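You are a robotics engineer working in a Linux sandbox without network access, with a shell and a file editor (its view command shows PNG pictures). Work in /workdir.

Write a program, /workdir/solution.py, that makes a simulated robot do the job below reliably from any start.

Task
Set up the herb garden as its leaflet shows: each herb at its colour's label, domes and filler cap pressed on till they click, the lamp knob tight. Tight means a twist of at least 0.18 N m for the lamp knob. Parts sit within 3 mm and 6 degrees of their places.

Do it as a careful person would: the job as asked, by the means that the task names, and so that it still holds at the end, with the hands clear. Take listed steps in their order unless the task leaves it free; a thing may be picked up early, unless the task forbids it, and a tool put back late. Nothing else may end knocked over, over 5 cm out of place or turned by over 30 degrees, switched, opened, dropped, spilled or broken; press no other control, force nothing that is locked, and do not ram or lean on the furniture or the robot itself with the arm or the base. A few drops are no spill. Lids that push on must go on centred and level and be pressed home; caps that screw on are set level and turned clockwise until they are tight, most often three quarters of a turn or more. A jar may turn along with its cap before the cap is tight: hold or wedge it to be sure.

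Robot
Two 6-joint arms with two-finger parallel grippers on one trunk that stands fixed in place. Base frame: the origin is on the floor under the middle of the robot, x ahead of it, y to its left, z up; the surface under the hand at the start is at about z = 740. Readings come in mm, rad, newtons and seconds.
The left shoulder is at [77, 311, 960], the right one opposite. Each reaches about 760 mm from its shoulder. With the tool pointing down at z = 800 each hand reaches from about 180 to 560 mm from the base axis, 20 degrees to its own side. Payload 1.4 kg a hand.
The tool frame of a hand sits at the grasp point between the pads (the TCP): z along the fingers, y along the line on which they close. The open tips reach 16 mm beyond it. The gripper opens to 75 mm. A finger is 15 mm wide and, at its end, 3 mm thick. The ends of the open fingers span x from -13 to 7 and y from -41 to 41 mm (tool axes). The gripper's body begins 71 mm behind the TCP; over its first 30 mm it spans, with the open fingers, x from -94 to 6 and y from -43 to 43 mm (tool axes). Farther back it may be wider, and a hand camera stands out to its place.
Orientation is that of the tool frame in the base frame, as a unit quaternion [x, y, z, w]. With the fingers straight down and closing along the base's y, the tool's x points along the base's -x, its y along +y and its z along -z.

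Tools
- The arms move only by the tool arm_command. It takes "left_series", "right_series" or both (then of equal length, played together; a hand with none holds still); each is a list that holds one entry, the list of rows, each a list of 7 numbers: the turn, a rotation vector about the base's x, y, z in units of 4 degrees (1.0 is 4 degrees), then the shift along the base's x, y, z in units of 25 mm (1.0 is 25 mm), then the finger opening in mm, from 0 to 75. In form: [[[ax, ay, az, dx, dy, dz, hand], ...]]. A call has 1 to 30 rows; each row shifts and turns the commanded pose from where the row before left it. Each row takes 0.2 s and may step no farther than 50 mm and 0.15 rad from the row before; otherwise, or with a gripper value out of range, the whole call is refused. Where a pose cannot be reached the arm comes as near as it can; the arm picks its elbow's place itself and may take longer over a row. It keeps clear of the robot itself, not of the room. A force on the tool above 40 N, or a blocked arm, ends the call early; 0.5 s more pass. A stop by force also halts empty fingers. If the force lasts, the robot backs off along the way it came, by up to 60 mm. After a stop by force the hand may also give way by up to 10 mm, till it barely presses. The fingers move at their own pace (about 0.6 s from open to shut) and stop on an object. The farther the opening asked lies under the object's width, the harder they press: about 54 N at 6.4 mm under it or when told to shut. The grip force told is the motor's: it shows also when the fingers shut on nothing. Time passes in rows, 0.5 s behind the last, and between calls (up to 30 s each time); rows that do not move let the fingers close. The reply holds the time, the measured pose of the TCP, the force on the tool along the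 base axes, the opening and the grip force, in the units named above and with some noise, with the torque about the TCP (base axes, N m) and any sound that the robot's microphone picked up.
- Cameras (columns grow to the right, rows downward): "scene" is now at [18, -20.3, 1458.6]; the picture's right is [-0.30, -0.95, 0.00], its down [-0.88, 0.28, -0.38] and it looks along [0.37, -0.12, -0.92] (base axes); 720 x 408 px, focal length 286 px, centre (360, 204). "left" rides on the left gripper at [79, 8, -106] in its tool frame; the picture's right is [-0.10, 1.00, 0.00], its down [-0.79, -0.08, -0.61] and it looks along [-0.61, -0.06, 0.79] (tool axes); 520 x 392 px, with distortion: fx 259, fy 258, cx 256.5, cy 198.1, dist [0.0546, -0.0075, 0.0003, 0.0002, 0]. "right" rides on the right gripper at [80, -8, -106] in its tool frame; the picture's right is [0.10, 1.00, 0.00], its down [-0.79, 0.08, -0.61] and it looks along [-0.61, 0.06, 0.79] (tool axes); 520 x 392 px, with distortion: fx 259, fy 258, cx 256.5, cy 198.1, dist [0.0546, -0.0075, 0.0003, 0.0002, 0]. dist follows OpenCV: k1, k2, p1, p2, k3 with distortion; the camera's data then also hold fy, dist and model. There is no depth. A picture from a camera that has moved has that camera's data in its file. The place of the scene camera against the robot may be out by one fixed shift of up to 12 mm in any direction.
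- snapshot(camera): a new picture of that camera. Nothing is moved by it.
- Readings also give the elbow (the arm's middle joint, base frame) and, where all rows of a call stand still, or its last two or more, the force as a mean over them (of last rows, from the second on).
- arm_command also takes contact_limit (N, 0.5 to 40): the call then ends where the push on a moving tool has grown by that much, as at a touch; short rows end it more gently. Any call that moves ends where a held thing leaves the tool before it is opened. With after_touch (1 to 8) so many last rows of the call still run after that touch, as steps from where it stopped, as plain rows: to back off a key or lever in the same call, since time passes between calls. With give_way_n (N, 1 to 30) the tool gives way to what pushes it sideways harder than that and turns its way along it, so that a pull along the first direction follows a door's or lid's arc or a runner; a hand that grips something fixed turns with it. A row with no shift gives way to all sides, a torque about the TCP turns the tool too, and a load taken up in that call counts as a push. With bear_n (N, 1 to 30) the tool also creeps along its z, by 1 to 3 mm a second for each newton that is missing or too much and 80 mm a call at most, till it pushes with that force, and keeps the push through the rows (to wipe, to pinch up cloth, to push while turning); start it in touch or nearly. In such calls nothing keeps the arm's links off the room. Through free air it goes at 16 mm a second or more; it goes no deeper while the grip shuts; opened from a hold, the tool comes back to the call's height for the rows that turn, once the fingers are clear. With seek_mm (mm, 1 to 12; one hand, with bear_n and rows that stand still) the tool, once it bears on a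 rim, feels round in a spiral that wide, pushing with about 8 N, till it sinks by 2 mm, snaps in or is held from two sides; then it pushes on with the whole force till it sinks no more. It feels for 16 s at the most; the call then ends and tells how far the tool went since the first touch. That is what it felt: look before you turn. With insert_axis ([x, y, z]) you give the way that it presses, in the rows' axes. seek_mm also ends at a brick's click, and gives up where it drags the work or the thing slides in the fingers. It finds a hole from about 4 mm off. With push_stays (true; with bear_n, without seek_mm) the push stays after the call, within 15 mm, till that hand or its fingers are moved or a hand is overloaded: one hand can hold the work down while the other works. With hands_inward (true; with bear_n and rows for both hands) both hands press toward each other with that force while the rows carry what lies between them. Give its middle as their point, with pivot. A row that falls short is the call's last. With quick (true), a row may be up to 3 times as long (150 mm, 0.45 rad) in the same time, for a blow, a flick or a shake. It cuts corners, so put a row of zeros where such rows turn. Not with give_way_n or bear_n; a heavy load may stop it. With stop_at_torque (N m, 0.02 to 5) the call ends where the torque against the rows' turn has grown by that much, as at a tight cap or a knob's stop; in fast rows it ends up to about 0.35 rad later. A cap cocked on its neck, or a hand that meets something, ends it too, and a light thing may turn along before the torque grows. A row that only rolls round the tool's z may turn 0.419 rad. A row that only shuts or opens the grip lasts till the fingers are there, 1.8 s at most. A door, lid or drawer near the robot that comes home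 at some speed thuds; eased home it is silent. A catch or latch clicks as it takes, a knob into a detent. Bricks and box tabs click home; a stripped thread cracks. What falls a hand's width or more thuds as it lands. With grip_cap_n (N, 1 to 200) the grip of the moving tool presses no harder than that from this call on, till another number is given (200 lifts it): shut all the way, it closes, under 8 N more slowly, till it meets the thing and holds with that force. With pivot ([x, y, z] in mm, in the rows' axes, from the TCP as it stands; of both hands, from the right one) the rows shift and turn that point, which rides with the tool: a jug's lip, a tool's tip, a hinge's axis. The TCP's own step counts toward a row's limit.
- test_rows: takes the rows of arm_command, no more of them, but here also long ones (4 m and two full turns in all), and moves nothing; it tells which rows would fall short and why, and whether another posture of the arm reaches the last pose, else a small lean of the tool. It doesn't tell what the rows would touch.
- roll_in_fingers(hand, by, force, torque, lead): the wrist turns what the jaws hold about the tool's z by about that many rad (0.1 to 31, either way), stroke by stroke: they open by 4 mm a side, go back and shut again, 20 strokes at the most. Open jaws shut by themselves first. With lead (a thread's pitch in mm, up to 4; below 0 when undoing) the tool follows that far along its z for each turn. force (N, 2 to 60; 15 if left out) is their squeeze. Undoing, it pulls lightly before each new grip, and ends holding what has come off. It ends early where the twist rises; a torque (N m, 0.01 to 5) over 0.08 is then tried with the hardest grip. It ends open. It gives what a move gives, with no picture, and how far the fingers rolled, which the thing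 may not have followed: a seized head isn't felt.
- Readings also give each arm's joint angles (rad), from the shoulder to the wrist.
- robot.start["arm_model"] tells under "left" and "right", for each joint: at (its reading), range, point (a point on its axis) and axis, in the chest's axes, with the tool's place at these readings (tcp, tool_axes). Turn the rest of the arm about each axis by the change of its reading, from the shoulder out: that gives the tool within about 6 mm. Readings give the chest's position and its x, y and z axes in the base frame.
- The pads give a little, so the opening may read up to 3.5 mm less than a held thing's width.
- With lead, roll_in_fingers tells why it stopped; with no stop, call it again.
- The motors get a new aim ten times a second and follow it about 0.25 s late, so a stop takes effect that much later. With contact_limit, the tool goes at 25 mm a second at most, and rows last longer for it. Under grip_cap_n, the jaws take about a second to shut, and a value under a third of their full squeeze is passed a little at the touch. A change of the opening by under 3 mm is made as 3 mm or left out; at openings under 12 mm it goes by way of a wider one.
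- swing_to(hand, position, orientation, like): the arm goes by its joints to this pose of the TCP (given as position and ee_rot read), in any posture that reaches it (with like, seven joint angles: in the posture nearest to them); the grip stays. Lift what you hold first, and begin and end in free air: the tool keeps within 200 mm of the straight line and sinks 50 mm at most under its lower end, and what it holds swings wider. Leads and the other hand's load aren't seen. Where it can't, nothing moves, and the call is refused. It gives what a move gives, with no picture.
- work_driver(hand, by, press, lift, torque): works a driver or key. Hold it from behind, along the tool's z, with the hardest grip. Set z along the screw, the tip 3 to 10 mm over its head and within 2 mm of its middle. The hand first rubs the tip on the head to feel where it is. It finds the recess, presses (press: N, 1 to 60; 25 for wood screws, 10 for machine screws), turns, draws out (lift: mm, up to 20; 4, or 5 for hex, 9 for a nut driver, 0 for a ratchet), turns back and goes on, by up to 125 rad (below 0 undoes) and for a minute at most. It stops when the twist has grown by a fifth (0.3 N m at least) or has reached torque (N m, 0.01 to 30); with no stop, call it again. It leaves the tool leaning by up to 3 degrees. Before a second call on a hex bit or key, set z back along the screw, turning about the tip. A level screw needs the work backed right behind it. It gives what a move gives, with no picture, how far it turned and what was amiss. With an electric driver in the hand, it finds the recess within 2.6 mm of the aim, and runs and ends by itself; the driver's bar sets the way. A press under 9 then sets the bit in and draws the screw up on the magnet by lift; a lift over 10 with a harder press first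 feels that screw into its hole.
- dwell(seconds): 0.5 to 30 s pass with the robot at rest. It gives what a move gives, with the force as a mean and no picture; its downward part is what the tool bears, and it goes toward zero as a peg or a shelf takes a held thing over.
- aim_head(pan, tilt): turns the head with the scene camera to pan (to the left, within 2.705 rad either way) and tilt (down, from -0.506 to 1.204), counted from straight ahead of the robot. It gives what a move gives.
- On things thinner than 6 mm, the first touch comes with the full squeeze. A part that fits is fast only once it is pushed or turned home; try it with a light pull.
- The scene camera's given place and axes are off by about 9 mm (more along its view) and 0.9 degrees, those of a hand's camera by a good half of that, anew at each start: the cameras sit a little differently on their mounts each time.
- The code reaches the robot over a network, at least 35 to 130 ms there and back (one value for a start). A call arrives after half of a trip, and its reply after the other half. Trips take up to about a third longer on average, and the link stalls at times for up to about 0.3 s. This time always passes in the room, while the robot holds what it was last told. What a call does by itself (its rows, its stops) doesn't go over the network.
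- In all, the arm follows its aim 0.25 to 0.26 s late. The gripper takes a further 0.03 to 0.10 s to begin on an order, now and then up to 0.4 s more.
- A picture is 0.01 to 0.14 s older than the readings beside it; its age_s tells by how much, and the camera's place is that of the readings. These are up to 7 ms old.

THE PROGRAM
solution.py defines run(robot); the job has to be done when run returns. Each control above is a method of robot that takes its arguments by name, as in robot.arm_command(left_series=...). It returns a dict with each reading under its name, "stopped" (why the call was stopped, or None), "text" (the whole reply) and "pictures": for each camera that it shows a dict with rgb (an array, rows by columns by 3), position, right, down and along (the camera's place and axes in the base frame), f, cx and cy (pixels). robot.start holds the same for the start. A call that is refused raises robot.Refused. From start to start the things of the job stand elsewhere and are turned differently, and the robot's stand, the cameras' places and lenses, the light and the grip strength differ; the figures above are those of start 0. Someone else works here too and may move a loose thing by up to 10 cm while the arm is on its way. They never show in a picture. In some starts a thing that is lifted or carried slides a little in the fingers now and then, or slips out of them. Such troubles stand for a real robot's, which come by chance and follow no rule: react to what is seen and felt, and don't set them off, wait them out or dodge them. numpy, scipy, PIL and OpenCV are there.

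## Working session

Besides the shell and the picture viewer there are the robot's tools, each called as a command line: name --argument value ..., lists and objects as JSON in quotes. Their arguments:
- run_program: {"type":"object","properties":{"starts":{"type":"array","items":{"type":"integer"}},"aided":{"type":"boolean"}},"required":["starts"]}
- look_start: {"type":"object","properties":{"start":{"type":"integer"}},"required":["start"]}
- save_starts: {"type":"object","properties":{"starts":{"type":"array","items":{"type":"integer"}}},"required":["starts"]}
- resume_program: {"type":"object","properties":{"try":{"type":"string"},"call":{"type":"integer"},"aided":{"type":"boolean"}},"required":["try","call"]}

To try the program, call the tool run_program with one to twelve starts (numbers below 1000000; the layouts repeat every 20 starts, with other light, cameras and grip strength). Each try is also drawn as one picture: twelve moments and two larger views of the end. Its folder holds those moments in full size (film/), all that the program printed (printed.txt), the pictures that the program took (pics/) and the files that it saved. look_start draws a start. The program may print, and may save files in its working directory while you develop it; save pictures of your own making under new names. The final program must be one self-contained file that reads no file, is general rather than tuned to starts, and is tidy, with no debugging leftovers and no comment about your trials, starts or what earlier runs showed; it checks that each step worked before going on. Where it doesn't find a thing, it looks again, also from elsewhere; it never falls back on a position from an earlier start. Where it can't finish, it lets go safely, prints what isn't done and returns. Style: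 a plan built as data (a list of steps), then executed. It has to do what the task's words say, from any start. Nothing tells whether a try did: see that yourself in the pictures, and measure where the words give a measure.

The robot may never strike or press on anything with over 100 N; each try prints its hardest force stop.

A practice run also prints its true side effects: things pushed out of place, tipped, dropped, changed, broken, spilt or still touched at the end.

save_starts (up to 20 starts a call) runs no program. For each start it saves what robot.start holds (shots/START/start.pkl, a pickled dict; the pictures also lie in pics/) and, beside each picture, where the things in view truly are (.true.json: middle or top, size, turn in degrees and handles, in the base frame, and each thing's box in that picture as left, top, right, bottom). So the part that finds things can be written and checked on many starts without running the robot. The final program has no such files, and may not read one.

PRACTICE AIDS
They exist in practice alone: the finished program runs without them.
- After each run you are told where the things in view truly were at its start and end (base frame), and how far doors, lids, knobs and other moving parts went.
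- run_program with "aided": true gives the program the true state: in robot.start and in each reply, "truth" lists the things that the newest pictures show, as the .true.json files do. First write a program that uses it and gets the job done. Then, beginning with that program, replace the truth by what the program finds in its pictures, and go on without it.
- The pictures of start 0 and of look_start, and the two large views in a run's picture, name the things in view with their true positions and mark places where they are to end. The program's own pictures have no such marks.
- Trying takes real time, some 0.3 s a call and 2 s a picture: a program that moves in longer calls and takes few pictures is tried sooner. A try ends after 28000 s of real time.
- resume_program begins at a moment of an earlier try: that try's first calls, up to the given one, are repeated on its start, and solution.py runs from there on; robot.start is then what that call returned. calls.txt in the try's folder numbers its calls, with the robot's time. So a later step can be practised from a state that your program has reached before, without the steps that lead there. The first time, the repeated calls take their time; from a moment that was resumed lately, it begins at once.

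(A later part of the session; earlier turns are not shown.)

```bash
cd /workdir; cat src/c_chain.py src/d_sight.py src/e_arm.py
```

```text
from a_geom import *

# ---------------------------------------------------------------- kinematics

DOWN = np.diag([-1.0, 1.0, -1.0])


def pointing(yaw, tilt):
    """The tool turned by yaw about the vertical, its fingers leaning away from the camera by tilt."""
    return about("z", yaw) @ about("y", -tilt) @ DOWN


class Chain:
    """One arm's joints. Joint angles and poses may come in stacks."""

    def __init__(self, start, side):
        model = start["arm_model"][side]
        chest = pose(start["chest position"], Rotation.from_matrix(np.transpose(start["chest axes"])).as_matrix())
        self.real = real = np.linalg.norm(model["axis"], axis=1) > 0.5
        self.rest = np.array(model["at"])[real]
        self.low, self.high = np.array(model["range"])[real].T
        self.points = carry(chest, model["point"])[real]
        self.axes = unit(np.array(model["axis"])[real]) @ chest[:3, :3].T
        self.tool = chest @ pose(model["tcp"], Rotation.from_matrix(np.transpose(model["tool_axes"])).as_matrix())
        self.twists = np.zeros((6, 4, 4))
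        self.twists[:, :3, :3] = np.cross(np.eye(3), self.axes[:, None])
        self.twists[:, :3, 3] = np.cross(self.points, self.axes)

    def forward(self, q):
        """The tool's pose, and how it shifts and turns with each joint."""
        turn = (q - self.rest)[..., None, None]
        links = np.eye(4) + np.sin(turn) * self.twists + (1 - np.cos(turn)) * (self.twists @ self.twists)
        for k in range(1, 6):
            links[..., k, :, :] = links[..., k - 1, :, :] @ links[..., k, :, :]
        T = links[..., 5, :, :] @ self.tool
        axes = np.einsum("...kij,kj->...ki", links[..., :3, :3], self.axes)
        points = np.einsum("...kij,kj->...ki", links[..., :3, :3], self.points) + links[..., :3, 3]
        return T, np.concatenate([np.cross(axes, T[..., None, :3, 3] - points), axes], -1).swapaxes(-1, -2)

    def solve(self, T, q, rounds=30):
        """Joint angles near q for the pose T, and by how many mm they miss it."""
        q = np.broadcast_to(q, T.shape[:-2] + (6,)).copy()
        scale = np.array([1, 1, 1, 200, 200, 200])
        for _ in range(rounds):
            now, J = self.forward(q)
            turn = Rotation.from_matrix(T[..., :3, :3] @ now[..., :3, :3].swapaxes(-1, -2)).as_rotvec()
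            miss = np.concatenate([T[..., :3, 3] - now[..., :3, 3], turn], -1) * scale
            if np.abs(miss).max() < 0.003:
                break
            J = J * scale[:, None]
            step = np.linalg.solve(J.swapaxes(-1, -2) @ J + 60 * np.eye(6), J.swapaxes(-1, -2) @ miss[..., None])[..., 0]
            q = np.clip(q + step / np.maximum(1, np.abs(step).max(-1, keepdims=True) / 0.4), self.low, self.high)
        return q, np.linalg.norm(miss, axis=-1)
from b_kit import *

# ---------------------------------------------------------------- fitting outlines to a picture


def loose(shift, rise, lean, yaw):
    """How far a pose may be out: mm along the table and upright, degrees about a level and the upright axis."""
    return np.diag(np.r_[shift, shift, rise, np.radians([lean, lean, yaw])])


class Outline:
    """The edges of some things that a picture should show; screens only hide them. Once the things are nearly
    placed, the colour behind them is taken from the picture."""

    def __init__(self, picture, things, screens=(), placed=False):
        self.picture, self.things = picture, things
        eye, parts = picture.pose[:3, 3], []
        for k, thing in enumerate(things):
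            edge, along = thing.shape.outline(carry(inverse(thing.pose), eye), picture.focal[0], 2.5)
            a, b = thing.shape.points[thing.shape.ends[edge]].transpose(1, 0, 2)
            parts.append(np.c_[np.full(len(edge), k), a + (b - a) * along[:, None], unit(b - a), np.zeros((len(edge), 4))])
        self.rows = np.vstack(parts)
        local = carry(inverse(picture.pose), self.lines()[0])
        self.rows = self.rows[picture.inside(picture.pixels(local)) & (np.abs(local[:, :2]).max(1) < 1.5 * local[:, 2] - 20)]
        if not len(self.rows):
            return
        points, pixels, normals = self.lines()
        rays = picture.rays(np.r_[pixels + 0.5 * normals, pixels - 0.5 * normals])
        solid = [(thing.shape, thing.pose) for thing in [*things, *screens]]
        depth, colour, owner = (a.reshape((2, -1) + a.shape[1:]) for a in cast(solid, eye, rays))
        if placed:
            beyond = picture.sample(np.stack([pixels + 3.5 * normals, pixels - 3.5 * normals]))
            colour = np.where(owner[..., None] < 0, beyond[..., :3], colour)
        glass = np.array([shape.clear for shape, _ in solid] + [False])[owner]
        self.rows[:, 7:10] = (colour[0] - colour[1]) * ~glass.any(0)[:, None]
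        self.rows[:, 10] = 60.0 * (1 * glass[0] - glass[1]) * (owner.min(0) < 0)
        clear = depth.min(0) > np.linalg.norm(points - eye, axis=1) - 3
        screened = np.any((owner >= len(things)) & (depth < np.linalg.norm(points - eye, axis=1) + 3), 0)
        self.rows = self.rows[clear & ~screened & (np.linalg.norm(self.rows[:, 7:], axis=1) > 12)]

    @property
    def owner(self):
        return self.rows[:, 0].astype(int)

    def lines(self):
        """Where the samples are now: in space, in the picture, and the normals of their edges there."""
        T = np.array([thing.pose for thing in self.things])[self.owner]
        points = np.einsum("nij,nj->ni", T[:, :3, :3], self.rows[:, 1:4]) + T[:, :3, 3]
        pixels = self.picture.project(points)
        ahead = self.picture.project(points + 0.1 * np.einsum("nij,nj->ni", T[:, :3, :3], self.rows[:, 4:7]))
        return points, pixels, unit(ahead - pixels)[:, ::-1] * [1, -1]

    def measure(self, reach):
        """Per sample: its place, how it moves across its edge with a shift in space, the edge's offset and weight."""
        points, pixels, normals = self.lines()
        slope = np.stack([np.sum((self.picture.project(points + 0.01 * e) - pixels) * normals, 1) for e in np.eye(3)], 1) / 0.01
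        return (points, slope, *self.picture.edges(pixels, normals, self.rows[:, 7:], reach))

    def agreement(self):
        """Per thing: the share of its samples that lie on an edge, and their number."""
        if not len(self.rows):
            return {thing: (0.0, 0) for thing in self.things}
        offset, weight = self.measure(2)[2:]
        strength = np.minimum(np.linalg.norm(self.rows[:, 7:], axis=1), 80)
        hit = (np.abs(offset) < 1.1) * np.minimum(weight / np.minimum(strength / 130, 0.5), 1)
        good, total, count = (np.bincount(self.owner, w, len(self.things)) for w in (hit * strength, strength, None))
        return {thing: (good[k] / max(total[k], 1), count[k]) for k, thing in enumerate(self.things)}

    def shift(self, reach, rolls=(0,), among=None):
        """The shift (pixels) and the roll of the picture (degrees) that lay the samples best on edges."""
        pixels, normals = self.lines()[1:] if len(self.rows) else (np.zeros((0, 2)),) * 2
        use = np.flatnonzero([among is None or self.things[k] in among for k in self.owner])
        use = use[::len(use) // 300 + 1]
        if len(use) < 12:
            return np.zeros(2), 0
        steps = np.arange(-reach, reach + 0.1, 2.0)
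        grid = np.stack(np.meshgrid(steps, steps), -1).reshape(-1, 2)
        soft, across, centre, merits = self.picture.blurred(1.2), 2 * normals[use, None], self.picture.centre, []
        for roll in rolls:
            at = ((pixels[use] - centre) @ about("z", roll)[:2, :2] + centre)[:, None] + grid
            change = self.picture.sample(at + across, soft) - self.picture.sample(at - across, soft)
            merit = np.tanh(np.einsum("nkc,nc->nk", change, unit(self.rows[use, 7:])) / 25).mean(0)
            merits.append(merit - 0.06 * np.sum(grid ** 2, 1) / reach ** 2)
        roll, place = np.unravel_index(np.argmax(merits), np.shape(merits))
        return grid[place], rolls[roll]


def move(group, change):
    for member in group:
        member.pose = change @ member.pose


def fit(outlines, freedoms, reaches):
    """Lays the outlines on their pictures' edges. A freedom is (things and pictures that move as one, how far they may)."""
    outlines = [outline for outline in outlines if len(outline.rows)]
    moved = np.zeros(6 * len(freedoms))
    for reach in reaches if outlines else ():
        centres = [getattr(group[0], "middle", group[0].pose[:3, 3]) for group, _ in freedoms]
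        blocks = []
        for outline in outlines:
            points, slope, offset, weight = outline.measure(reach)
            columns = [offset[:, None], weight[:, None]]
            for (group, spread), centre in zip(freedoms, centres):
                sign = np.array([thing in group for thing in outline.things], float)[outline.owner] - (outline.picture in group)
                columns.append(sign[:, None] * np.c_[slope, np.cross(points - centre, slope)] @ spread)
            blocks.append(np.hstack(columns))
        table = np.vstack(blocks)
        offset, weight, J, step = table[:, 0], table[:, 1], table[:, 2:], np.zeros(len(moved))
        for _ in range(5):
            trust = weight / (1 + ((offset - J @ step) / (0.3 * reach)) ** 2)
            step = np.linalg.solve(J.T @ (J * trust[:, None]) + 1.5 * np.eye(len(moved)), J.T @ (trust * offset) - 1.5 * moved)
        moved += step
        for (group, spread), centre, own in zip(freedoms, centres, step.reshape(-1, 6)):
            move(group, nudged(pose(centre), spread @ own) @ pose(-centre))


# ---------------------------------------------------------------- searching a picture

@functools.lru_cache(maxsize=None)
def template(shape, azimuth, elevation):
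    """Points on a shape and just outside its outline as seen from that side (degrees), the shape's hues there,
    and what each point counts for when it shows that hue."""
    right, up, back = (about("z", azimuth + 90) @ about("x", 90 - elevation)).T
    flat = (shape.points - shape.middle) @ np.c_[right, up]
    low, high = flat.min(0), flat.max(0)
    margin = 3 + 0.1 * (high - low).min()
    counts = np.round(np.sqrt(260 * (high - low + 2 * margin) / (high - low + 2 * margin)[::-1])).astype(int)
    u, v = np.meshgrid(*map(np.linspace, low - margin, high + margin, counts))
    board = shape.middle + u.reshape(-1, 1) * right + v.reshape(-1, 1) * up
    eye = shape.middle + 600 * back
    rays = unit(board - eye)
    depth, colour, owner = cast([(shape, np.eye(4))], eye, rays)
    on = owner == 0
    distance = np.linalg.norm(board[~on, None] - board[on], axis=2)
    rim = np.abs(distance.min(1) - margin) < 0.6 * margin
    shades = hues(np.r_[colour[on], colour[on][distance[rim].argmin(1)]])
    worth = 1.05 - kinship(hues(MAT), shades)
    worth[:on.sum()] /= worth[:on.sum()].sum()
    worth[on.sum():] /= -worth[on.sum():].sum() / 0.8
    return np.r_[(eye + rays * depth[:, None])[on], board[~on][rim]], shades, worth


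def likeness(picture, shape, poses, blur):
    """How well the picture's colours show the shape at each of these poses (1 at best)."""
    view = unit(np.einsum("nji,nj->ni", poses[:, :3, :3], picture.pose[:3, 3] - poses[:, :3, 3]) - shape.middle)
    sides = np.round(np.degrees(np.c_[np.arctan2(view[:, 1], view[:, 0]) / 20, np.arcsin(view[:, 2]) / 12])).astype(int)
    local, soft, score = inverse(picture.pose) @ poses, hues(picture.blurred(blur)), np.zeros(len(poses))
    for side in np.unique(sides, axis=0):
        use = np.flatnonzero(np.all(sides == side, 1))
        points, shades, worth = template(shape, 20 * side[0], 12 * side[1])
        pixels = picture.pixels((points @ local[use, :3, :3].swapaxes(1, 2) + local[use, None, :3, 3]).astype(np.float32))
        score[use] = np.where(picture.inside(pixels, 0), kinship(picture.sample(pixels, soft), shades), 0.3) @ worth
    return score


def search(picture, shape, folds, stance, low, high, wanted):
    """The likeliest poses of a shape that rests in `stance` somewhere between the corners low and high."""
    girth = np.ptp(carry(stance, shape.points)[:, :2], axis=0).min()
    step, turn = 2 + min(girth / 5, 12), np.radians(min(30, 1500 / shape.radius))
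    eye = picture.pose[:3, 3]
    yaws = np.arange(0, 2 * np.pi / folds, turn) if folds else [0]
    grid = np.stack(np.meshgrid(np.arange(low[0], high[0], step), np.arange(low[1], high[1], step), yaws), -1).reshape(-1, 3)

    def poses(places):
        T = np.tile(np.eye(4), (len(places), 1, 1))
        yaw = places[:, 2] if folds else np.arctan2(eye[1] - places[:, 1], eye[0] - places[:, 0])
        T[:, :2, 3], T[:, :3, :3] = places[:, :2], Rotation.from_rotvec(yaw[:, None] * UP).as_matrix()
        return T @ stance

    middles = carry(inverse(picture.pose), (poses(grid) @ np.r_[shape.middle, 1])[:, :3])
    seen = picture.inside(picture.pixels(middles)) & (np.abs(middles[:, :2]).max(1) < 1.5 * middles[:, 2] - 30)
    if not seen.any():
        return []
    grid, scale = grid[seen], picture.focal[0] / np.median(middles[seen, 2])
    best = []
    for place in grid[np.argsort(-likeness(picture, shape, poses(grid), 0.15 * step * scale))[:2000]]:
        if len(best) < 2 * wanted + 6 and all(np.hypot(*(place - other)[:2]) > 1.5 * step or abs(place[2] - other[2]) > 1.5 * turn for other in best):
            best.append(place)
    best = np.array(best)
    pattern = np.stack(np.meshgrid([0, -step, step], [0, -step, step], [0, -turn, turn] if folds else [0]), -1).reshape(-1, 3)
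    for size in (0.6, 0.4, 0.25, 0.12):
        near = best[:, None] + size * pattern
        score = likeness(picture, shape, poses(near.reshape(-1, 3)), 0).reshape(len(best), -1)
        best = near[np.arange(len(best)), score.argmax(1)]
    return sorted(zip(score.max(1), poses(best)), key=lambda found: -found[0])
from c_chain import *

# ---------------------------------------------------------------- moving a soft arm

STIFFNESS = np.array([80.0, 80, 80, 10, 10, 10])          # N m per rad
SLACK = np.array([3.5, 10, 6, 5, 4.5, 4.5]) / 1000        # rad by which friction makes a joint trail its aim


class Trouble(Exception):
    """A step did not go as it should."""


class Arm:
    """Poses are true ones: what the joints read, plus the error that the hand's camera last showed."""

    def __init__(self, robot, side):
        self.robot, self.side, self.sign = robot, side, 1 if side == "left" else -1
        self.chain = Chain(robot.start, side)
        self.error, self.way, self.lead = np.zeros(6), np.zeros(6, int), np.outer([0, 1, -1], SLACK)
        self.read(robot.start)
        self.aim, self.looked, self.opening = self.pose, self.pose, 75
        self.mount = inverse(self.pose) @ Picture(robot.start["pictures"][side]).told
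        self.held = self.grasp = None
        self.heard = ""

    def read(self, reply):
        self.q = np.array(reply[self.side + "_joint angles"])[self.chain.real]
        self.width, self.force = reply[self.side + "_grip_width"], np.array(reply[self.side + "_contact_force"])
        self.torque = np.array(reply[self.side + "_ft_torque"])

    @property
    def pose(self):
        return nudged(self.chain.forward(self.q)[0], self.error)

    def correct(self, true_pose):
        self.error = between(self.chain.forward(self.q)[0], true_pose)
        self.looked = true_pose

    def as_read(self, poses):
        poses = np.array(poses)
        poses[..., :3, 3] -= self.error[:3]
        poses[..., :3, :3] = spin(-self.error[3:]) @ poses[..., :3, :3]
        return poses

    def reaches(self, poses, spare=0):
        """Which of these poses are in reach, with so many mm to spare."""
        poses = self.as_read(poses)
        poses[..., :2, 3] += spare * unit(poses[..., :2, 3] - self.chain.points[0, :2])
        q, miss = self.chain.solve(poses, self.chain.rest)
        return (miss < 0.5) & np.all((q > self.chain.low + 0.005 * spare) & (q < self.chain.high - 0.005 * spare), -1)

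    def leaning(self, poses):
        """The poses, leant back toward the shoulder as far as it takes to reach them."""
        leans = np.radians(np.arange(0, 36, 3))
        axes = [np.cross(np.r_[unit(T[:2, 3] - self.chain.points[0, :2]), 0], UP) for T in poses]
        tries = np.array([[nudged(T, np.r_[0, 0, 0, lean * axis]) for lean in leans] for T, axis in zip(poses, axes)])
        least = self.reaches(tries.reshape(-1, 4, 4), 4).reshape(len(poses), -1).argmax(1)
        eased = np.max(least - np.abs(np.subtract.outer(range(len(poses)), range(len(poses)))), 1)
        return list(tries[np.arange(len(poses)), eased])

    def play(self, aims, rest=1, **options):
        """Commands these poses one after the other."""
        rows = []
        for aim in aims:
            step = between(self.aim, aim)
            n = int(max(np.linalg.norm(step[:3]) / 48, np.linalg.norm(step[3:]) / 0.145)) + 1
            rows += [[*(np.degrees(step[3:]) / 4 / n).tolist(), *(step[:3] / 25 / n).tolist(), float(self.opening)]] * n
            self.aim = aim
        rows += [[0.0] * 6 + [float(self.opening)]] * rest
        for first in range(0, len(rows), 30):
            reply = self.robot.arm_command(**{self.side + "_series": [rows[first:first + 30]]}, **options)
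            self.read(reply)
            self.heard += reply["text"]
            if self.held:
                self.held.pose = self.pose @ self.grasp
            if reply["stopped"]:
                self.aim = self.chain.forward(self.q + self.lead[self.way, range(6)])[0]
                raise Trouble(f"the {self.side} arm stopped: {reply['stopped']}")

    def follow(self, poses, loads=None, rest=1):
        """One pose a row, each joint led by its friction; loads are what the tool is to exert (N, N m)."""
        path, miss = self.chain.solve(self.as_read(poses), self.q)
        if miss.max() > 3:
            raise Trouble(f"the {self.side} arm does not reach")
        aims, turning = [], self.q.copy()
        for k, q in enumerate(path):
            ahead = path[min(k + 1, len(path) - 1)] - turning
            moves = np.abs(ahead) > 0.0008
            self.way, turning = np.where(moves, np.sign(ahead), self.way).astype(int), np.where(moves, q, turning)
            aims.append(q + self.lead[self.way, range(6)])
            if loads is not None:
                aims[-1] += (loads[k] * np.repeat([0.001, 1], 3)) @ self.chain.forward(path[k])[1] / STIFFNESS
        self.play(self.chain.forward(np.array(aims))[0], rest)
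        return path[-1] - self.q

    def line(self, goal, pace):
        """Poses on the straight way to the goal, at most `pace` mm apart, easing in at the end."""
        start = self.pose
        step = between(start, goal)
        n = int(max(np.linalg.norm(step[:3]), 250 * np.linalg.norm(step[3:])) / pace * 1.4) + 1
        return [nudged(start, step * (1 - (1 - k / n) ** 1.4)) for k in range(1, n + 1)]

    def glide(self, poses):
        """Follows poses through free air, and learns from where the joints come to rest."""
        short = np.clip(self.follow(poses), -0.012, 0.012)
        self.lead[1:] += np.where(self.way == [[1], [-1]], 0.6, 0.3) * short
        middle, half = self.lead[1:].mean(0), np.clip((self.lead[1] - self.lead[-1]) / 2, 0.5 * SLACK, 2.2 * SLACK)
        self.lead = middle + np.outer([0, 1, -1], half)

    def settle(self, goal, within, pace=12, point=(0, 0, 0), tries=3):
        """Goes to the goal, till the given point of the tool is within so many mm of its place."""
        for _ in range(tries):
            miss = carry(self.pose, point) - carry(goal, point)
            if np.hypot(*miss[:2]) < within and abs(miss[2]) < 0.6 + within and np.linalg.norm(between(self.pose, goal)[3:]) < 0.01 + 0.01 * within:
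                break
            self.glide(self.line(goal, pace))

    def fingers(self, opening, squeeze=None):
        self.opening = opening
        self.play([], 2, **({"grip_cap_n": squeeze} if squeeze else {}))
```

```bash
cd /workdir; cat src/f_bench.py src/g_way.py
```

```text
from d_sight import *
from e_arm import *

# ---------------------------------------------------------------- what stands where

REGION = np.array([(300.0, -420), (690, 420)])
HEAD_VIEWS = [(0, 0.95), (0.35, 1.15), (-0.35, 1.15)]
HAND_VIEWS = [((350, 200, 245), 12, 0), ((380, 230, 175), 8, 75), ((470, 220, 200), 15, 30)]
PARKED = (300, 370, 275)
SLIDE = np.diag([2, 0.5, 2, *np.radians([1.0, 6.0, 1.0])])     # how a part may shift in the fingers (tool axes)


def share_of(shares, things):
    """How well some things show together, and at how many points."""
    share, count = np.transpose([shares[thing] for thing in things])
    return share @ count / max(count.sum(), 1), count.sum()


class Bench:
    """The things on the table, kept up from pictures."""

    def __init__(self, robot):
        self.robot, self.things, self.level = robot, [], TABLE
        self.arms = [Arm(robot, side) for side in ("left", "right")]
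        self.herbs = self.scene = self.extent = None

    def named(self, name):
        return [thing for thing in self.things if thing.name == name]

    def group(self, thing):
        """The thing and all that is built onto it."""
        return [thing] + [other for other in self.things if other.host is thing]

    def standing(self):
        return [thing for thing in self.things if all(thing is not arm.held for arm in self.arms)]

    def snap(self, camera):
        return Picture(self.robot.snapshot(camera=camera)["pictures"][camera])

    def spot(self, arm, place, tilt=0):
        """The tool's pose at a place given for the left hand, as a height over the table."""
        return pose(np.multiply(place, (1, arm.sign, 1)) + self.level * UP, pointing(0, tilt))

    def find(self, picture, name, region, known, screens=(), wanted=1):
        """Things of this name in the picture that aren't among the known ones, the clearest first."""
        kind, rated = KIT[name], []
        looks = [kind.shape] + [MAST_IN_STAND] * (name == "mast")
        for shape in looks:
            for score, T in search(picture, shape, kind.folds, pose(self.level * UP), *region, wanted + 1):
                thing = Thing(name, T, shape)
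                if score < 0.2 or any(other.covers(thing) for other in known if other.kind.count):
                    continue
                for reaches in ((5, 3), (2, 2)):
                    outline = Outline(picture, [thing], screens)
                    fit([outline], [([thing], loose(4, 0, 0, 8 * bool(kind.folds)))], reaches)
                share, count = outline.agreement()[thing]
                rated.append((score + share * count / (count + 4), Thing(name, thing.pose)))
        found = []
        for merit, thing in sorted(rated, key=lambda pair: -pair[0]):
            if merit > 0.9 and len(found) < wanted and not any(other.covers(thing) for other in found):
                found.append(thing)
        return found

    def lacking(self):
        return [name for name, kind in KIT.items() if len(self.named(name)) < kind.count]

    def gather(self, picture, screens=()):
        """Adds the parts that are still lacking."""
        for name in self.lacking():
            found = self.find(picture, name, REGION, self.things, screens, KIT[name].count - len(self.named(name)))
            self.things += found + [Thing(STANDS_IN[name], thing.pose) for thing in found if name in STANDS_IN]

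    def register(self, picture, riders, things, reach):
        """Sets a camera, and what rides with it, right by the things that it shows."""
        shift, roll = Outline(picture, things, riders).shift(reach, np.arange(-(reach // 8), reach // 8 + 1) * 2.5)
        turn = about("z", roll) @ spin([shift[1] / 290, -shift[0] / 290, 0])
        move([picture, *riders], picture.pose @ pose(turn=turn) @ inverse(picture.pose))
        fit([Outline(picture, things, riders)], [([picture, *riders], loose(0.3, 0.3, 0.1, 0.1) * reach)], (8, 6, 4, 3)[reach < 12:])

    def calibrate(self, arm, views):
        """Finds how the camera sits on the hand, from the fingers in these (picture, opening)."""
        pictures = [picture for picture, _ in views]

        def outlines():
            return [Outline(picture, [Thing("finger", pose((0, side * width / 2, 0)), FINGERS[side]) for side in (1, -1)],
                            [Thing("hand", np.eye(4), BODY)]) for picture, width in views]

        for picture in pictures:
            picture.pose = arm.mount
        shift = outlines()[0].shift(24)[0]
        move(pictures, pose(arm.mount[:3, :2] @ shift * -120 / pictures[0].focal[0]))
        for reaches in ((8, 6, 5, 4), (3, 2, 2)):
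            fit(outlines(), [(pictures, loose(4, 4, 0.4, 0.4))], reaches)
        arm.mount = pictures[0].pose

    def survey(self):
        """Finds all the parts, and how the hands' cameras sit."""
        for arm in self.arms:
            arm.glide(arm.line(self.spot(arm, PARKED), 35))
        for pan, tilt in HEAD_VIEWS:
            self.robot.aim_head(pan=pan, tilt=tilt)
            self.scene = self.snap("scene")
            if self.things:
                self.register(self.scene, [], self.things, 8)
            self.gather(self.scene)
            if not self.lacking():
                break
        if len(self.things) < 3:
            raise Trouble("the kit is not to be seen")
        views = [(None, self.scene, [], None)]
        for arm in self.arms:
            taken = []
            for place, tilt, opening in HAND_VIEWS:
                arm.opening = opening
                arm.glide(arm.line(self.spot(arm, place, tilt), 35))
                arm.fingers(opening)
                taken.append((self.snap(arm.side), arm.width, arm.pose))
            arm.glide(arm.line(self.spot(arm, PARKED), 35))
            self.calibrate(arm, [view[:2] for view in taken])
            for picture, width, read in taken:
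                picture.pose, hand = read @ arm.mount, hand_parts(read, width)
                self.register(picture, hand, self.things, 32)
                self.gather(picture, hand)
                views.append((arm, picture, hand, read))
        for reaches in ((5, 4, 3), (3, 2, 2)):
            outlines = [Outline(picture, self.things, hand, True) for _, picture, hand, _ in views]
            fit(outlines, [([picture, *hand], loose(5, 5, 2, 2)) for _, picture, hand, _ in views]
                + [([thing], loose(3, 0, 0, 3 * bool(thing.kind.folds))) for thing in self.things], reaches)
        shift = np.mean([between(picture.pose @ inverse(arm.mount), read)[:3] for arm, picture, _, read in views[1:]], 0)
        move(self.things + [picture for _, picture, _, _ in views], pose(shift))
        self.level += shift[2]
        points = np.vstack([carry(thing.pose, thing.shape.points) for thing in self.things])
        self.extent = np.array([points.min(0), points.max(0)])[:, :2]
        if self.lacking():
            raise Trouble("not found: " + ", ".join(self.lacking()))
        self.read_labels(self.scene)

    def read_labels(self, picture):
        """Which herb belongs in which hole."""
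        deck, = self.named("deck")
        spots = np.array([(x + dx, y + dy, DECK_TOP) for x, y in LABELS for dx in (-2, 0, 2) for dy in range(-15, 16, 3)])
        seen = hues(picture.sample(picture.project(carry(deck.pose, spots)))).reshape(len(LABELS), -1, 3)[..., 1:].mean(1)
        seen = unit(seen - hues(GREY)[1:])
        self.herbs = max(itertools.permutations(HERBS),
                         key=lambda order: np.sum(seen * unit(hues([HERBS[herb] for herb in order])[:, 1:] - hues(GREY)[1:])))
        deck.shape = Shape(deck_solids(self.herbs))

    def nudge(self, picture, thing, screens):
        """Tries whether a thing has only been shifted a little."""
        group, was = self.group(thing), thing.pose
        others = [other for other in self.standing() if other not in group] + screens
        middle = picture.project(thing.middle)
        shift = Outline(picture, group, others).shift(16)[0]
        move(group, pose(picture.on_level(middle + shift, thing.middle[2])[0] - thing.middle))
        for reaches in ((6, 4), (3, 2)):
            outline = Outline(picture, group, others, True)
            fit([outline], [(group, loose(3, 0, 0, 4 * bool(thing.kind.folds)))], reaches)
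        if share_of(outline.agreement(), group)[0] > 0.6:
            return True
        move(group, was @ inverse(thing.pose))
        return False

    def find_again(self, picture, thing, screens, span=130):
        """Looks for a thing that isn't where it was."""
        group = self.group(thing)
        others = [other for other in self.standing() if other not in group]
        region = np.clip(thing.pose[:2, 3] + [[-span], [span]], *REGION)
        for found in self.find(picture, thing.name, region, others, screens):
            half_turns = round((yaw_of(found.pose) - yaw_of(thing.pose)) / 180) * (thing.kind.folds == 2)
            move(group, found.pose @ pose(turn=about("z", 180 * half_turns)) @ inverse(thing.pose))
            return True
        return False

    def regrip(self, picture, part, tool, screens):
        """Tries whether the held part has slid in the fingers."""
        was, before = part.pose, Outline(picture, [part], screens, True).agreement()[part][0]
        best = (before + 0.15, was)
        for start in (0, 4, 9) if before < 0.6 and not part.shape.clear else ():
            part.pose = raised(was, -start)
            for reaches in ((7, 5, 4), (3, 2, 2)):
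                outline = Outline(picture, [part], screens, True)
                fit([outline], [([part], np.kron(np.eye(2), tool[:3, :3]) @ SLIDE)], reaches)
            best = max(best, (outline.agreement()[part][0], part.pose), key=lambda pair: pair[0])
        part.pose = best[1]

    def look(self, arm, focus=None, placed=None):
        """Sets the arm, what it holds and the thing in focus right by a picture from the hand; a part just placed
        may lie any way. Tells how well each thing shows, and at how many points."""
        picture, held, things = self.snap(arm.side), [arm.held] if arm.held else [], self.standing()
        were = [thing.pose for thing in self.things]
        far = np.linalg.norm(between(arm.looked, arm.pose) * np.repeat([1, 300], 3)) > 50
        for reach in (16 if far else 6, 32):
            picture.pose, hand = arm.pose @ arm.mount, hand_parts(arm.pose, arm.width)
            self.register(picture, hand + held, things, reach)
            shares = Outline(picture, things, hand + held, True).agreement()
            for thing in things:
                share, count = share_of(shares, self.group(thing))
                suspect = share < 0.5 and count > 8 if thing is focus else share < 0.2 and count > 30
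                if suspect and thing.kind.count and not thing.host and thing is not placed:
                    if not self.nudge(picture, thing, hand + held):
                        self.find_again(picture, thing, hand + held)
            freedoms = [([picture, *hand, *held], loose(1.5, 1.5, 0.5, 0.5))]
            if focus:
                freedoms.append((self.group(focus), loose(1.5, 0, 0, 1.5 * bool(focus.kind.folds))))
            if placed:
                freedoms.append(([placed], loose(1.5, 2, 2, 2 * bool(placed.kind.folds))))
            for reaches in ((5, 4, 3), (3, 2, 2))[not placed:]:
                outline = Outline(picture, things + held, hand, True)
                fit([outline], freedoms, reaches)
            shares = outline.agreement()
            self.outline = outline
            if share_of(shares, things)[0] > 0.45:
                arm.correct(picture.pose @ inverse(arm.mount))
                if held:
                    self.regrip(picture, arm.held, arm.pose, things + hand)
                    arm.grasp = inverse(arm.pose) @ arm.held.pose
                return shares
            for thing, was in zip(self.things, were):
                thing.pose = was
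        return dict.fromkeys(self.things, (0.0, 0))
from f_bench import *

# ---------------------------------------------------------------- keeping clear

class Relief:
    """How high things stand over the bench, each widened by some margins. Round the kit other things may stand."""
    CELL, CORNER, CELLS, MARGINS = 2.0, np.array([120.0, -560]), (360, 560), np.array([0, 2, 4, 6, 10, 16])

    def __init__(self, bench, without=()):
        x, y = np.indices(self.CELLS) * self.CELL + self.CORNER[:, None, None]
        low, high = bench.extent
        aside = np.clip(2 * (np.maximum(y - high[1], low[1] - y) - 25), 0, 110)
        height = (bench.level + np.where(x > high[0] + 50, 290, aside)).astype(np.float32)
        tops = []
        for thing in bench.things:
            if thing not in without:
                upward = thing.shape.normals @ thing.pose[2, :3] > 0.2
                tops += list(carry(thing.pose, thing.shape.points)[thing.shape.faces[upward]])
        built = np.zeros_like(height)
        for face in sorted(tops, key=lambda face: face[:, 2].max()):
            cells = np.round((face[:, :2] - self.CORNER) / self.CELL).astype(np.int32)
            cv2.fillConvexPoly(built, cells[:, ::-1].copy(), float(face[:, 2].max()))
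        discs = [cv2.getStructuringElement(cv2.MORPH_ELLIPSE, (margin + 1, margin + 1)) for margin in self.MARGINS]
        self.heights = np.dstack([cv2.dilate(np.maximum(height, built), disc) for disc in discs])

    def under(self, poses, points):
        """The height of each point at each pose, and the widened heights under it."""
        poses = np.asarray(poses, np.float32)
        at = points.astype(np.float32) @ poses[:, :3, :3].swapaxes(1, 2) + poses[:, None, :3, 3]
        cells = np.clip(np.round((at[..., :2] - self.CORNER) / self.CELL).astype(int), 0, np.subtract(self.CELLS, 1))
        return at[..., 2], self.heights[cells[..., 0], cells[..., 1]]

    def room(self, poses, points):
        """How many mm the points keep clear at each pose. What lies just under the lowest of them is harmless."""
        z, heights = self.under(poses, points)
        heights -= 8 * (heights < z.min(1)[:, None, None])
        return np.minimum(z[..., None] - heights, self.MARGINS).max(2).min(1)

    def lift(self, poses, points):
        """How much higher each pose has to be to keep well clear."""
        z, heights = self.under(poses, points)
        return np.maximum((heights[..., -1] - z).max(1) + self.MARGINS[-1], 0)


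def travel(bench, arm, goal):
    """Up, over all that is in the way, and to the goal or as low over it as keeps well clear."""
    points = hand_points(max(arm.width, arm.opening))
    if arm.held:
        points = np.r_[points, carry(arm.grasp, arm.held.shape.skin(8))]
    start, relief = arm.pose, Relief(bench, [arm.held])
    step = between(start, goal)
    shares = np.linspace(0, 1, int(max(np.linalg.norm(step[:2]), 200 * np.linalg.norm(step[3:])) / 10) + 2)
    way = [nudged(start, step * share) for share in shares]
    z = np.array([T[2, 3] for T in way])
    safe = maximum_filter1d(z + relief.lift(way, points) - step[2] * shares, 5) + step[2] * shares
    safe = np.minimum(np.maximum.accumulate(safe), np.maximum.accumulate(safe[::-1])[::-1])
    corners = [start] + [raised(T, height) for T, height in zip(way, safe - z)]
    steps = np.array([between(a, b) for a, b in zip(corners, corners[1:])])
    length = np.r_[0, np.cumsum(np.linalg.norm(steps * [1, 1, 1.5, 250, 250, 250], axis=1) + 1e-6)]
    n = int(length[-1] / (20 if arm.held else 28) * 1.25) + 2
    time = np.arange(1, n + 1) / n
    marks = np.interp(length[-1] * (time - 0.1 * np.sin(2 * np.pi * time)), length, np.arange(len(length)) - 1e-9)
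    arm.glide(arm.leaning([nudged(corners[int(mark)], steps[int(mark)] * (mark - int(mark))) for mark in marks]))


def park(bench, arm):
    if np.linalg.norm(between(arm.pose, bench.spot(arm, PARKED))[:3]) > 60:
        travel(bench, arm, bench.spot(arm, PARKED))


# ---------------------------------------------------------------- choosing a grasp

TILTS, YAWS = np.arange(0, 46, 3), np.arange(-90, 91, 15)
PAD = np.array([-2.0, 0, 10])


def gripping(tips, yaw, tilt):
    """The tool in a part's frame: the pads on its upright axis, the fingertips down to that height."""
    turn = pointing(yaw, tilt)
    lowest = min((turn @ (x, 0, TIP[2]))[2] for x in FINGER[-1, 1:3])
    return pose([*-(turn @ PAD)[:2], tips - lowest], turn)


def strain(arm, relief, tools, width, lift):
    """What speaks against each of these poses: being out of reach, or close to things."""
    tools = np.array(tools)
    cost, good = np.full(len(tools), np.inf), arm.reaches(tools, 12) & arm.reaches(raised(tools, lift), 6)
    if good.any():
        room = relief.room(tools[good], hand_points(width))
        facing = np.degrees(np.arctan2(*(tools[good, :2, 3] - arm.chain.points[0, :2]).T[::-1]))
        twist = np.abs((np.array([yaw_of(T) for T in tools[good]]) - facing / 2 + 180) % 360 - 180)
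        cost[good] = np.where(room > 1, 60 / np.maximum(room, 1) + 0.04 * twist, np.inf)
    return cost


def choose_grasp(bench, thing, goal, rise):
    """The arm, the tool's pose on the thing, the thing's width there, and the goal turned as suits a round thing."""
    kind, relief, best = thing.kind, Relief(bench, [thing]), (np.inf,)
    turns = (0, 180) if kind.folds else YAWS - yaw_of(thing.pose)
    holds = [(yaw + turn, width) for yaw, width in kind.widths.items() for turn in turns]
    turned = goal if kind.folds else pose(goal[:3, 3], thing.pose[:3, :3])
    for arm in (arm for arm in bench.arms if not arm.held):
        taking, leaving = np.zeros((2, len(holds), len(TILTS)))
        tools = np.array([[pose((kind.hold, 0, 0)) @ gripping(kind.tips, yaw, tilt) for tilt in TILTS] for yaw, _ in holds])
        for k, (_, width) in enumerate(holds):
            taking[k] = strain(arm, relief, thing.pose @ tools[k], width + 16, 40)
            leaving[k] = strain(arm, relief, turned @ tools[k], width + 8, rise)
        cost = taking[:, None] + leaving + 0.25 * np.abs(TILTS - 8)
        if kind.folds:
            cost[~np.eye(len(holds), dtype=bool)] = np.inf
        i, j, k = np.unravel_index(cost.argmin(), cost.shape)
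        if cost[i, j, k] < best[0]:
            best = (cost[i, j, k], arm, tools[i, k], holds[i][1], turned @ pose(turn=about("z", holds[j][0] - holds[i][0])))
    if best[0] == np.inf:
        raise Trouble(f"no hand can bring the {thing.name} to its place")
    return best[1:]
```

```bash
cd /workdir; cat src/h_skills.py src/i_job.py dev/harness.py dev/lk.py dev/zm.py dev/vis.py
```

```text
from g_way import *

# ---------------------------------------------------------------- handling parts

DRAG = 3.0                                                # N that it takes to slide the empty tank


def lying(T, level):
    """The pose, flat on the table."""
    return pose((*T[:2, 3], level), about("z", yaw_of(T)))


def only(bench, arm):
    """Gets the other hand out of the way."""
    for other in bench.arms:
        if other is not arm and not other.held:
            park(bench, other)


def servo(bench, arm, goal, focus, within, point=TIP, looks=3):
    """Moves and looks by turns till that point of the tool is at its place; goal() follows what is seen."""
    for _ in range(looks):
        arm.settle(goal(), within, point=point)
        bench.look(arm, focus)
        miss = carry(arm.pose, point) - carry(goal(), point)
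        if np.hypot(*miss[:2]) < within + 0.3 and abs(miss[2]) < 1 + within:
            return True
    return False


def take(bench, thing, goal, rise, lift=24):
    """Picks a thing up in a way that suits its goal. Gives the arm, and the goal turned as suits the arm."""
    kind = thing.kind
    for _ in range(4):
        arm, tool, width, turned = choose_grasp(bench, thing, goal, rise)
        only(bench, arm)
        arm.opening, planned = width + 16, thing.pose
        over = kind.height - kind.tips + 10
        back = over * UP if over < 45 else about("z", yaw_of(tool)) @ (-45, 0, 10)
        travel(bench, arm, thing.pose @ pose(back) @ tool)
        if bench.look(arm, thing)[thing][0] < 0.35:
            raise Trouble(f"the {thing.name} is gone")
        if np.linalg.norm(between(planned, thing.pose) * np.repeat([1, 100], 3)) > 15:
            continue
        arm.settle(thing.pose @ pose(back) @ tool, 2.5)
        servo(bench, arm, lambda: thing.pose @ tool, thing, 1.2)
        arm.fingers(0, kind.squeeze)
        if abs(arm.width - width) > 4.5:
            raise Trouble(f"the fingers missed the {thing.name}")
        closing = unit(arm.pose[:3, 1] * (1, 1, 0))
        thing.pose = pose(closing * (closing @ (carry(arm.pose, PAD) - carry(thing.pose, (kind.hold, 0, 0))))) @ thing.pose
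        bench.look(arm, thing)
        arm.held, arm.grasp = thing, inverse(arm.pose) @ thing.pose
        arm.glide(arm.line(raised(arm.pose, lift), 6))
        return arm, turned
    raise Trouble(f"the {thing.name} keeps moving")


def let_go(arm, rise):
    """Opens the fingers a little and draws them up."""
    arm.held = None
    arm.fingers(min(arm.width + 11, 75))
    arm.glide(arm.leaning(arm.line(raised(arm.pose, rise), 8)))


def lower(bench, arm, host, seat, depth, within):
    """Brings the held part into its seat on the host, which it enters from so many mm above."""
    part = arm.held

    def goal(height, aside=(0, 0)):
        return pose((*aside, height)) @ (host.pose @ seat if host else seat) @ inverse(arm.grasp)

    def height():
        return part.pose[2, 3] - (host.pose @ seat if host else seat)[2, 3]

    travel(bench, arm, goal(depth + 12))
    bench.look(arm, host)
    for aside in within * np.array([(0, 0), (0, 0), (1.5, 0), (-1.5, 0), (0, 1.5), (0, -1.5), (1.5, 1.5), (-1.5, 1.5), (1.5, -1.5), (-1.5, -1.5)]):
        servo(bench, arm, lambda: goal(depth + 3, aside), host, within, arm.grasp[:3, 3])
        arm.follow(arm.line(goal(max(depth - 6, -1), aside), 3))
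        bench.look(arm, host)
        if height() < max(depth - 3, 1):
            break
        arm.glide(arm.line(goal(depth + 3, aside), 4))
    else:
        raise Trouble(f"the {part.name} does not go in")
    for _ in range(3):
        if height() < 1:
            return
        was = height()
        arm.follow(arm.line(goal(-1.5), 5))
        bench.look(arm, host)
        if height() > was - 0.5:
            return


def draw_tank(bench, goal):
    """Draws the empty tank over the mat by its front wall."""
    tank, = bench.named("tank")
    arm, _ = take(bench, tank, goal, 30, lift=2)
    tool = inverse(arm.grasp)
    for _ in range(8):
        step = between(tank.pose, goal)
        if np.hypot(*step[:2]) < 4:
            break
        way = arm.line(raised(nudged(goal, -step * [1, 1, 0, 0, 0, 1] * max(0, 1 - 70 / np.hypot(*step[:2]))), 2) @ tool, 10)
        arm.follow(way, [np.r_[DRAG * unit(step[:2]), 0, 0, 0, 0]] * len(way))
        bench.look(arm)
    arm.follow(arm.line(lying(tank.pose, bench.level) @ inverse(arm.grasp), 4))
    tank.pose = lying(tank.pose, bench.level)
    let_go(arm, 30)
    bench.look(arm, tank)
    return arm


def press(bench, arm, part, force):
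    """Presses a part home with the shut fingertips; tells whether it clicked."""
    turn, tip = arm.pose[:3, :3], TIP + (3.5, 0, 0)
    arm.fingers(0, 10)

    def goal(height):
        return pose(carry(part.pose, (part.kind.height + height) * UP) - turn @ tip, turn)

    servo(bench, arm, lambda: goal(4), part.host, 1.0)
    arm.heard = ""
    arm.follow(arm.line(goal(0), 3), rest=0)
    loads = force * np.array([0.2, 0.4, 0.6, 0.8, 1, 1])
    arm.follow([goal(-2)] * len(loads), np.outer(loads, [0, 0, -1, 0, 0, 0]))
    print("   pressed", arm.force, between(goal(0), arm.pose)[:3])
    arm.follow([goal(-2)] * 3 + [goal(5), goal(15), goal(25)], np.outer([0.6, 0.3, 0, 0, 0, 0], [0, 0, -force, 0, 0, 0]))
    return "click" in arm.heard
from h_skills import *

# ---------------------------------------------------------------- the job


def make_room(bench):
    """Changes the tank's and the deck's places, so that both hands reach all of the tank."""
    (tank,), (deck,) = bench.named("tank"), bench.named("deck")
    bench.home, front = tank.pose, pose(deck.pose[:3, 3] + (4, 0, 0), tank.pose[:3, :3])
    behind = front @ pose((178, 0, 0))
    holder, _ = take(bench, deck, raised(behind, tank.kind.height), 0)
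    travel(bench, holder, pose((0, holder.sign * 215, 0)) @ holder.pose)
    park(bench, draw_tank(bench, front))
    lower(bench, holder, None, tank.pose @ pose((178, 0, 0)), 0, 2.5)
    let_go(holder, 25)
    bench.look(holder, deck)


def build(bench, name, place, depth, within, force=0):
    tank, = bench.named("tank")
    if name == "plug":
        name = bench.herbs[HOLES.index(place[:2])]
    part = min((thing for thing in bench.named(name) if not thing.host), key=lambda thing: thing.pose[0, 3] + 0.1 * abs(thing.pose[1, 3]))
    goal = tank.pose @ pose(place)
    if part.kind.folds == 2 and abs(yaw_of(inverse(goal) @ part.pose)) > 90:
        goal = goal @ pose(turn=about("z", 180))
    arm, goal = take(bench, part, goal, depth + 15)
    seat = pose(place, about("z", yaw_of(inverse(tank.pose) @ goal)))
    lower(bench, arm, tank, seat, depth, within)
    if name == "knob":
        return
    let_go(arm, min(part.kind.height - part.kind.tips + 8, 30))
    bench.look(arm, tank, part)
    part.host = tank
    print(" placed", name, between(tank.pose @ seat, part.pose) * np.repeat([1, 57.3], 3))
    if force:
        print(" click", press(bench, arm, part, force))
        part.host = None
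        bench.look(arm, tank, part)
        part.host = tank
        print(" pressed", name, between(tank.pose @ seat, part.pose) * np.repeat([1, 57.3], 3))


PLAN = [
    (make_room,),
    (build, "filter", (*FILTER_POCKET, 10.5), 7, 0.6),
    (build, "pump", (*PUMP_POCKET, 5.8), 10, 0.6),
    (build, "deck", (0, 0, 49.4), 8, 0.5),
    (build, "cap", (*FILLER, 55.2), 6, 0.5, 25),
    *[(build, "basket", (*hole, 23.1), 38, 1.5) for hole in HOLES],
    *[(build, "plug", (*hole, 26.1), 43, 1.2) for hole in HOLES],
    *[(build, "dome", (*hole, 61.2), 8, 0.5, 20) for hole in HOLES],
    (build, "mast", (*SOCKET, 25), 30, 0.4),
    (build, "lamp", (0, 0, 160.4), 18, 0.4),
    (build, "knob", (*SOCKET, 178.6), 14, 0.4),
]
import sys,os,pickle,time,traceback; sys.path[:0]=['/workdir/src']
import numpy as np, cv2
import i_job as J
from i_job import *
from vis import draw
np.set_printoptions(precision=1,suppress=True,linewidth=200)
NAMES={'deck':'grow deck','lamp':'grow lamp','mast':'lamp mast','pump':'water pump','filter':'pump filter','basket':'grow basket','cap':'filler cap','dome':'grow dome','knob':'lamp knob','tank':'garden tank',**{h:h+' plug' for h in HERBS}}
LOG=open('log.txt','w')
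def log(*a): print(*a,file=LOG,flush=True)
class Proxy:
    def __init__(s,r): s.r=r; s.start=r.start; s.Refused=r.Refused; s.n=0; s.truth=None; s.clock=0
    def __getattr__(s,k):
        f=getattr(s.r,k)
        def g(**kw):
            s.n+=1; rep=f(**kw)
            if rep.get('truth') is not None: s.truth=rep['truth']['things'] if isinstance(rep['truth'],dict) else rep['truth']
            s.clock=rep.get('clock',s.clock)
            for l in rep['text'].split('\n'):
                if 'sound' in l.lower() or 'heard' in l.lower() or 'click' in l.lower() or 'thud' in l.lower(): log('  SOUND',s.n,l[:300])
            if rep.get('stopped'): log('  STOP',s.n,rep['stopped'])
            s.last=rep
            return rep
        return g
def true_of(R,t):
    c=[np.array(e['centre'],float) for e in R.truth or [] if e['name'].startswith(NAMES.get(t.name,'?'))]
    return min(c,key=lambda p:np.linalg.norm(p-t.middle)) if c else None
_look=Bench.look
def look(B,arm,focus=None,placed=None,**k):
    R=B.robot; p0=arm.pose; g0=arm.grasp; f0=focus.pose if focus else None; t0=time.time()
    sh=_look(B,arm,focus,placed,**k); D=np.repeat([1,57.3],3)
    who=sys._getframe(1).f_code.co_name+'<'+sys._getframe(2).f_code.co_name
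    s='%d %.0fs %s %s tcp%s fix%s w%.1f'%(R.n,R.clock,who,arm.side[0],arm.pose[:3,3].round(),between(p0,arm.pose)*D,arm.width)
    if focus: s+=' | %s %.2f/%d d%s'%(focus.name,*share_of(sh,B.group(focus)),(between(f0,focus.pose)*D)[[0,1,5]])
    part=arm.held or placed
    if part:
        s+=' | %s %.2f/%d'%(part.name,*sh[part])
        if arm.held and np.abs(g0-arm.grasp).max()>1e-4: s+=' SLID%s'%(between(g0,arm.grasp)*D)
        rel=inverse(B.named('tank')[0].pose)@part.pose; s+=' rel%s%s'%(rel[:3,3],np.degrees(spin_of(rel@pose(turn=about('z',-yaw_of(rel)*(part.kind.folds==0))))))
    for t in (focus,part):
        if t is not None and true_of(R,t) is not None: s+=' E:%s%s'%(t.name[:3],t.middle-true_of(R,t)-B.__dict__.get('E0',0))
    import re; log(re.sub(r' +',' ',s).replace('[ ','[').replace(' ]',']').replace('-0. ','0 ').replace('. ',' ').replace('.]',']').replace('servo<','').replace('<build','').replace('<main',''))
    os.makedirs('looks',exist_ok=True); cv2.imwrite('looks/%04d.jpg'%R.n,draw(B.outline,1.5),[1,88])
    pickle.dump((B.raw,state(B),arm.side,R.truth),open('looks/%04d.pkl'%R.n,'wb'))
    return sh
Bench.look=look
def snap(B,c):
    B.raw=dict(B.robot.snapshot(camera=c)['pictures'][c]); return Picture(B.raw)
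Bench.snap=snap
def state(B):
    ix=lambda t:None if t is None else B.things.index(t)
    return dict(things=[(t.name,t.pose,ix(t.host)) for t in B.things],arms=[{**{k:v for k,v in vars(a).items() if k not in('robot','chain','held','heard')},'held':ix(a.held)} for a in B.arms],
        rest={k:v for k,v in vars(B).items() if k not in('robot','things','arms','outline','raw','scene')},n=B.robot.n)
def restore(B,S):
    B.things=[Thing(n,T) for n,T,_ in S['things']]; vars(B).update(S['rest'])
    for t,(_,_,h) in zip(B.things,S['things']): t.host=None if h is None else B.things[h]
    B.named('deck')[0].shape=Shape(deck_solids(B.herbs))
    for a,d in zip(B.arms,S['arms']): vars(a).update(d); a.held=None if d['held'] is None else B.things[d['held']]
    B.robot.n=S['n']
def main(robot,resume=None,first=0,last=99,after=None):
    R=Proxy(robot)
    if resume: R.start={**pickle.load(open('/workdir/shots/0/start.pkl','rb')),**pickle.load(open(f'/workdir/runs/{resume}/start.pkl','rb'))}
    pickle.dump({k:v for k,v in R.start.items()},open('start.pkl','wb'))
    B=Bench(R); t0=time.time()
    try:
        if resume: restore(B,pickle.load(open(f'/workdir/runs/{resume}/state{first}.pkl','rb')))
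        else:
            B.survey()
            if R.truth: B.E0=np.mean([t.middle-true_of(R,t) for t in B.things if t.name in HERBS and true_of(R,t) is not None],0)
            log('survey level',B.level,B.__dict__.get('E0'))
        for k,(f,*a) in list(enumerate(J.PLAN))+[(len(J.PLAN),(None,))]:
            if k<first: continue
            pickle.dump(state(B),open(f'state{k}.pkl','wb')); log('== STEP',k,'call',R.n,a[:2])
            if k>last or f is None: break
            f(B,*a)
        if after: after(B)
    except Exception: traceback.print_exc(limit=-3,file=sys.stdout); log(traceback.format_exc())
    print('calls',R.n,'clock %.0f real %.0f'%(R.clock,time.time()-t0))
import sys,glob,cv2,numpy as np
from vis import grid
run=glob.glob('/workdir/runs/%s_start*'%sys.argv[1].zfill(3)) if '_' not in sys.argv[1] else ['/workdir/runs/'+sys.argv[1]]
ims=[]
for n in sys.argv[2:]:
    im=cv2.imread('%s/looks/%04d.jpg'%(run[0],int(n))); cv2.putText(im,n,(5,25),0,0.9,(0,255,255),2); ims.append(im)
cv2.imwrite('/workdir/pics/m.png',grid(ims,2))
import sys,glob,pickle,cv2,numpy as np
from vis import grid
# zm.py run x y w h zoom n...
run=glob.glob('/workdir/runs/%s*'%sys.argv[1])[0]; x,y,w,h,z=map(int,sys.argv[2:7]); ims=[];ov=[]
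for n in sys.argv[7:]:
    raw=np.asarray(pickle.load(open('%s/looks/%04d.pkl'%(run,int(n)),'rb'))[0]['rgb'])[::-1,::-1,::-1]
    im=cv2.resize(raw[y:y+h,x:x+w],None,fx=z,fy=z,interpolation=cv2.INTER_CUBIC); im=(255*(im/255)**0.7).astype(np.uint8); cv2.putText(im,n,(5,25),0,0.8,(0,255,255),2); ims.append(im)
    o=cv2.imread('%s/looks/%04d.jpg'%(run,int(n))); ov.append(cv2.resize(o[int(y*1.5):int((y+h)*1.5),int(x*1.5):int((x+w)*1.5)],im.shape[1::-1],interpolation=cv2.INTER_CUBIC))
cv2.imwrite('/workdir/pics/m.png',grid(ims+ov,len(ims)))
import sys; sys.path[:0]=['/workdir/src']
from d_sight import *
import pickle,time
np.set_printoptions(precision=2,suppress=True,linewidth=170)
TRUE={'deck':[(393,-40)],'tank':[(558.2,-40)],'pump':[(510,265)],'filter':[(510,191)],'cap':[(582,265)],'knob':[(582,191)],'mast':[(617,125)],'stand':[(617,125)],'lamp':[(537.4,-280)],'basket':[(x,y) for x in (362,434) for y in (191,265)],'dome':[(x,y) for x in (360,442) for y in (-215,-297)],**{n:[(x,118)] for x,n in zip((357,417,477,537),HERBS)},'holder':[(x,118) for x in (357,417,477,537)]}
def layout(): return [Thing(n,pose((x,y,749))) for n,v in TRUE.items() for x,y in v]
def screens(T,w): return [Thing('f',T@pose((0,s*w/2,0)),SCREENS[s]) for s in (1,-1)]+[Thing('b',T,BODY)]
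def draw(o,sc=2,flip=True):
    im=cv2.resize(o.picture.rgb[:,:,::-1],None,fx=sc,fy=sc,interpolation=cv2.INTER_CUBIC)
    if len(o.rows):
        px=o.lines()[1]; off,w=o.measure(2)[2:]
        for p,a,b in zip(px,off,w): cv2.circle(im,tuple(np.round(((p+0.5)*sc-0.5)*8).astype(int).tolist()),int(4*sc),(0,255,0) if b>0 and abs(a)<0.8 else (0,0,255),-1,cv2.LINE_AA,3)
    return im[::-1,::-1].copy() if flip else im
def grid(ims,cols):
    ims=list(ims); h=max(i.shape[0] for i in ims); w=max(i.shape[1] for i in ims)
    ims=[np.pad(i,((0,h-i.shape[0]),(0,w-i.shape[1]),(0,0))) for i in ims]
    while len(ims)%cols: ims.append(np.zeros_like(ims[0]))
    return np.vstack([np.hstack(ims[i:i+cols]) for i in range(0,len(ims),cols)])
```

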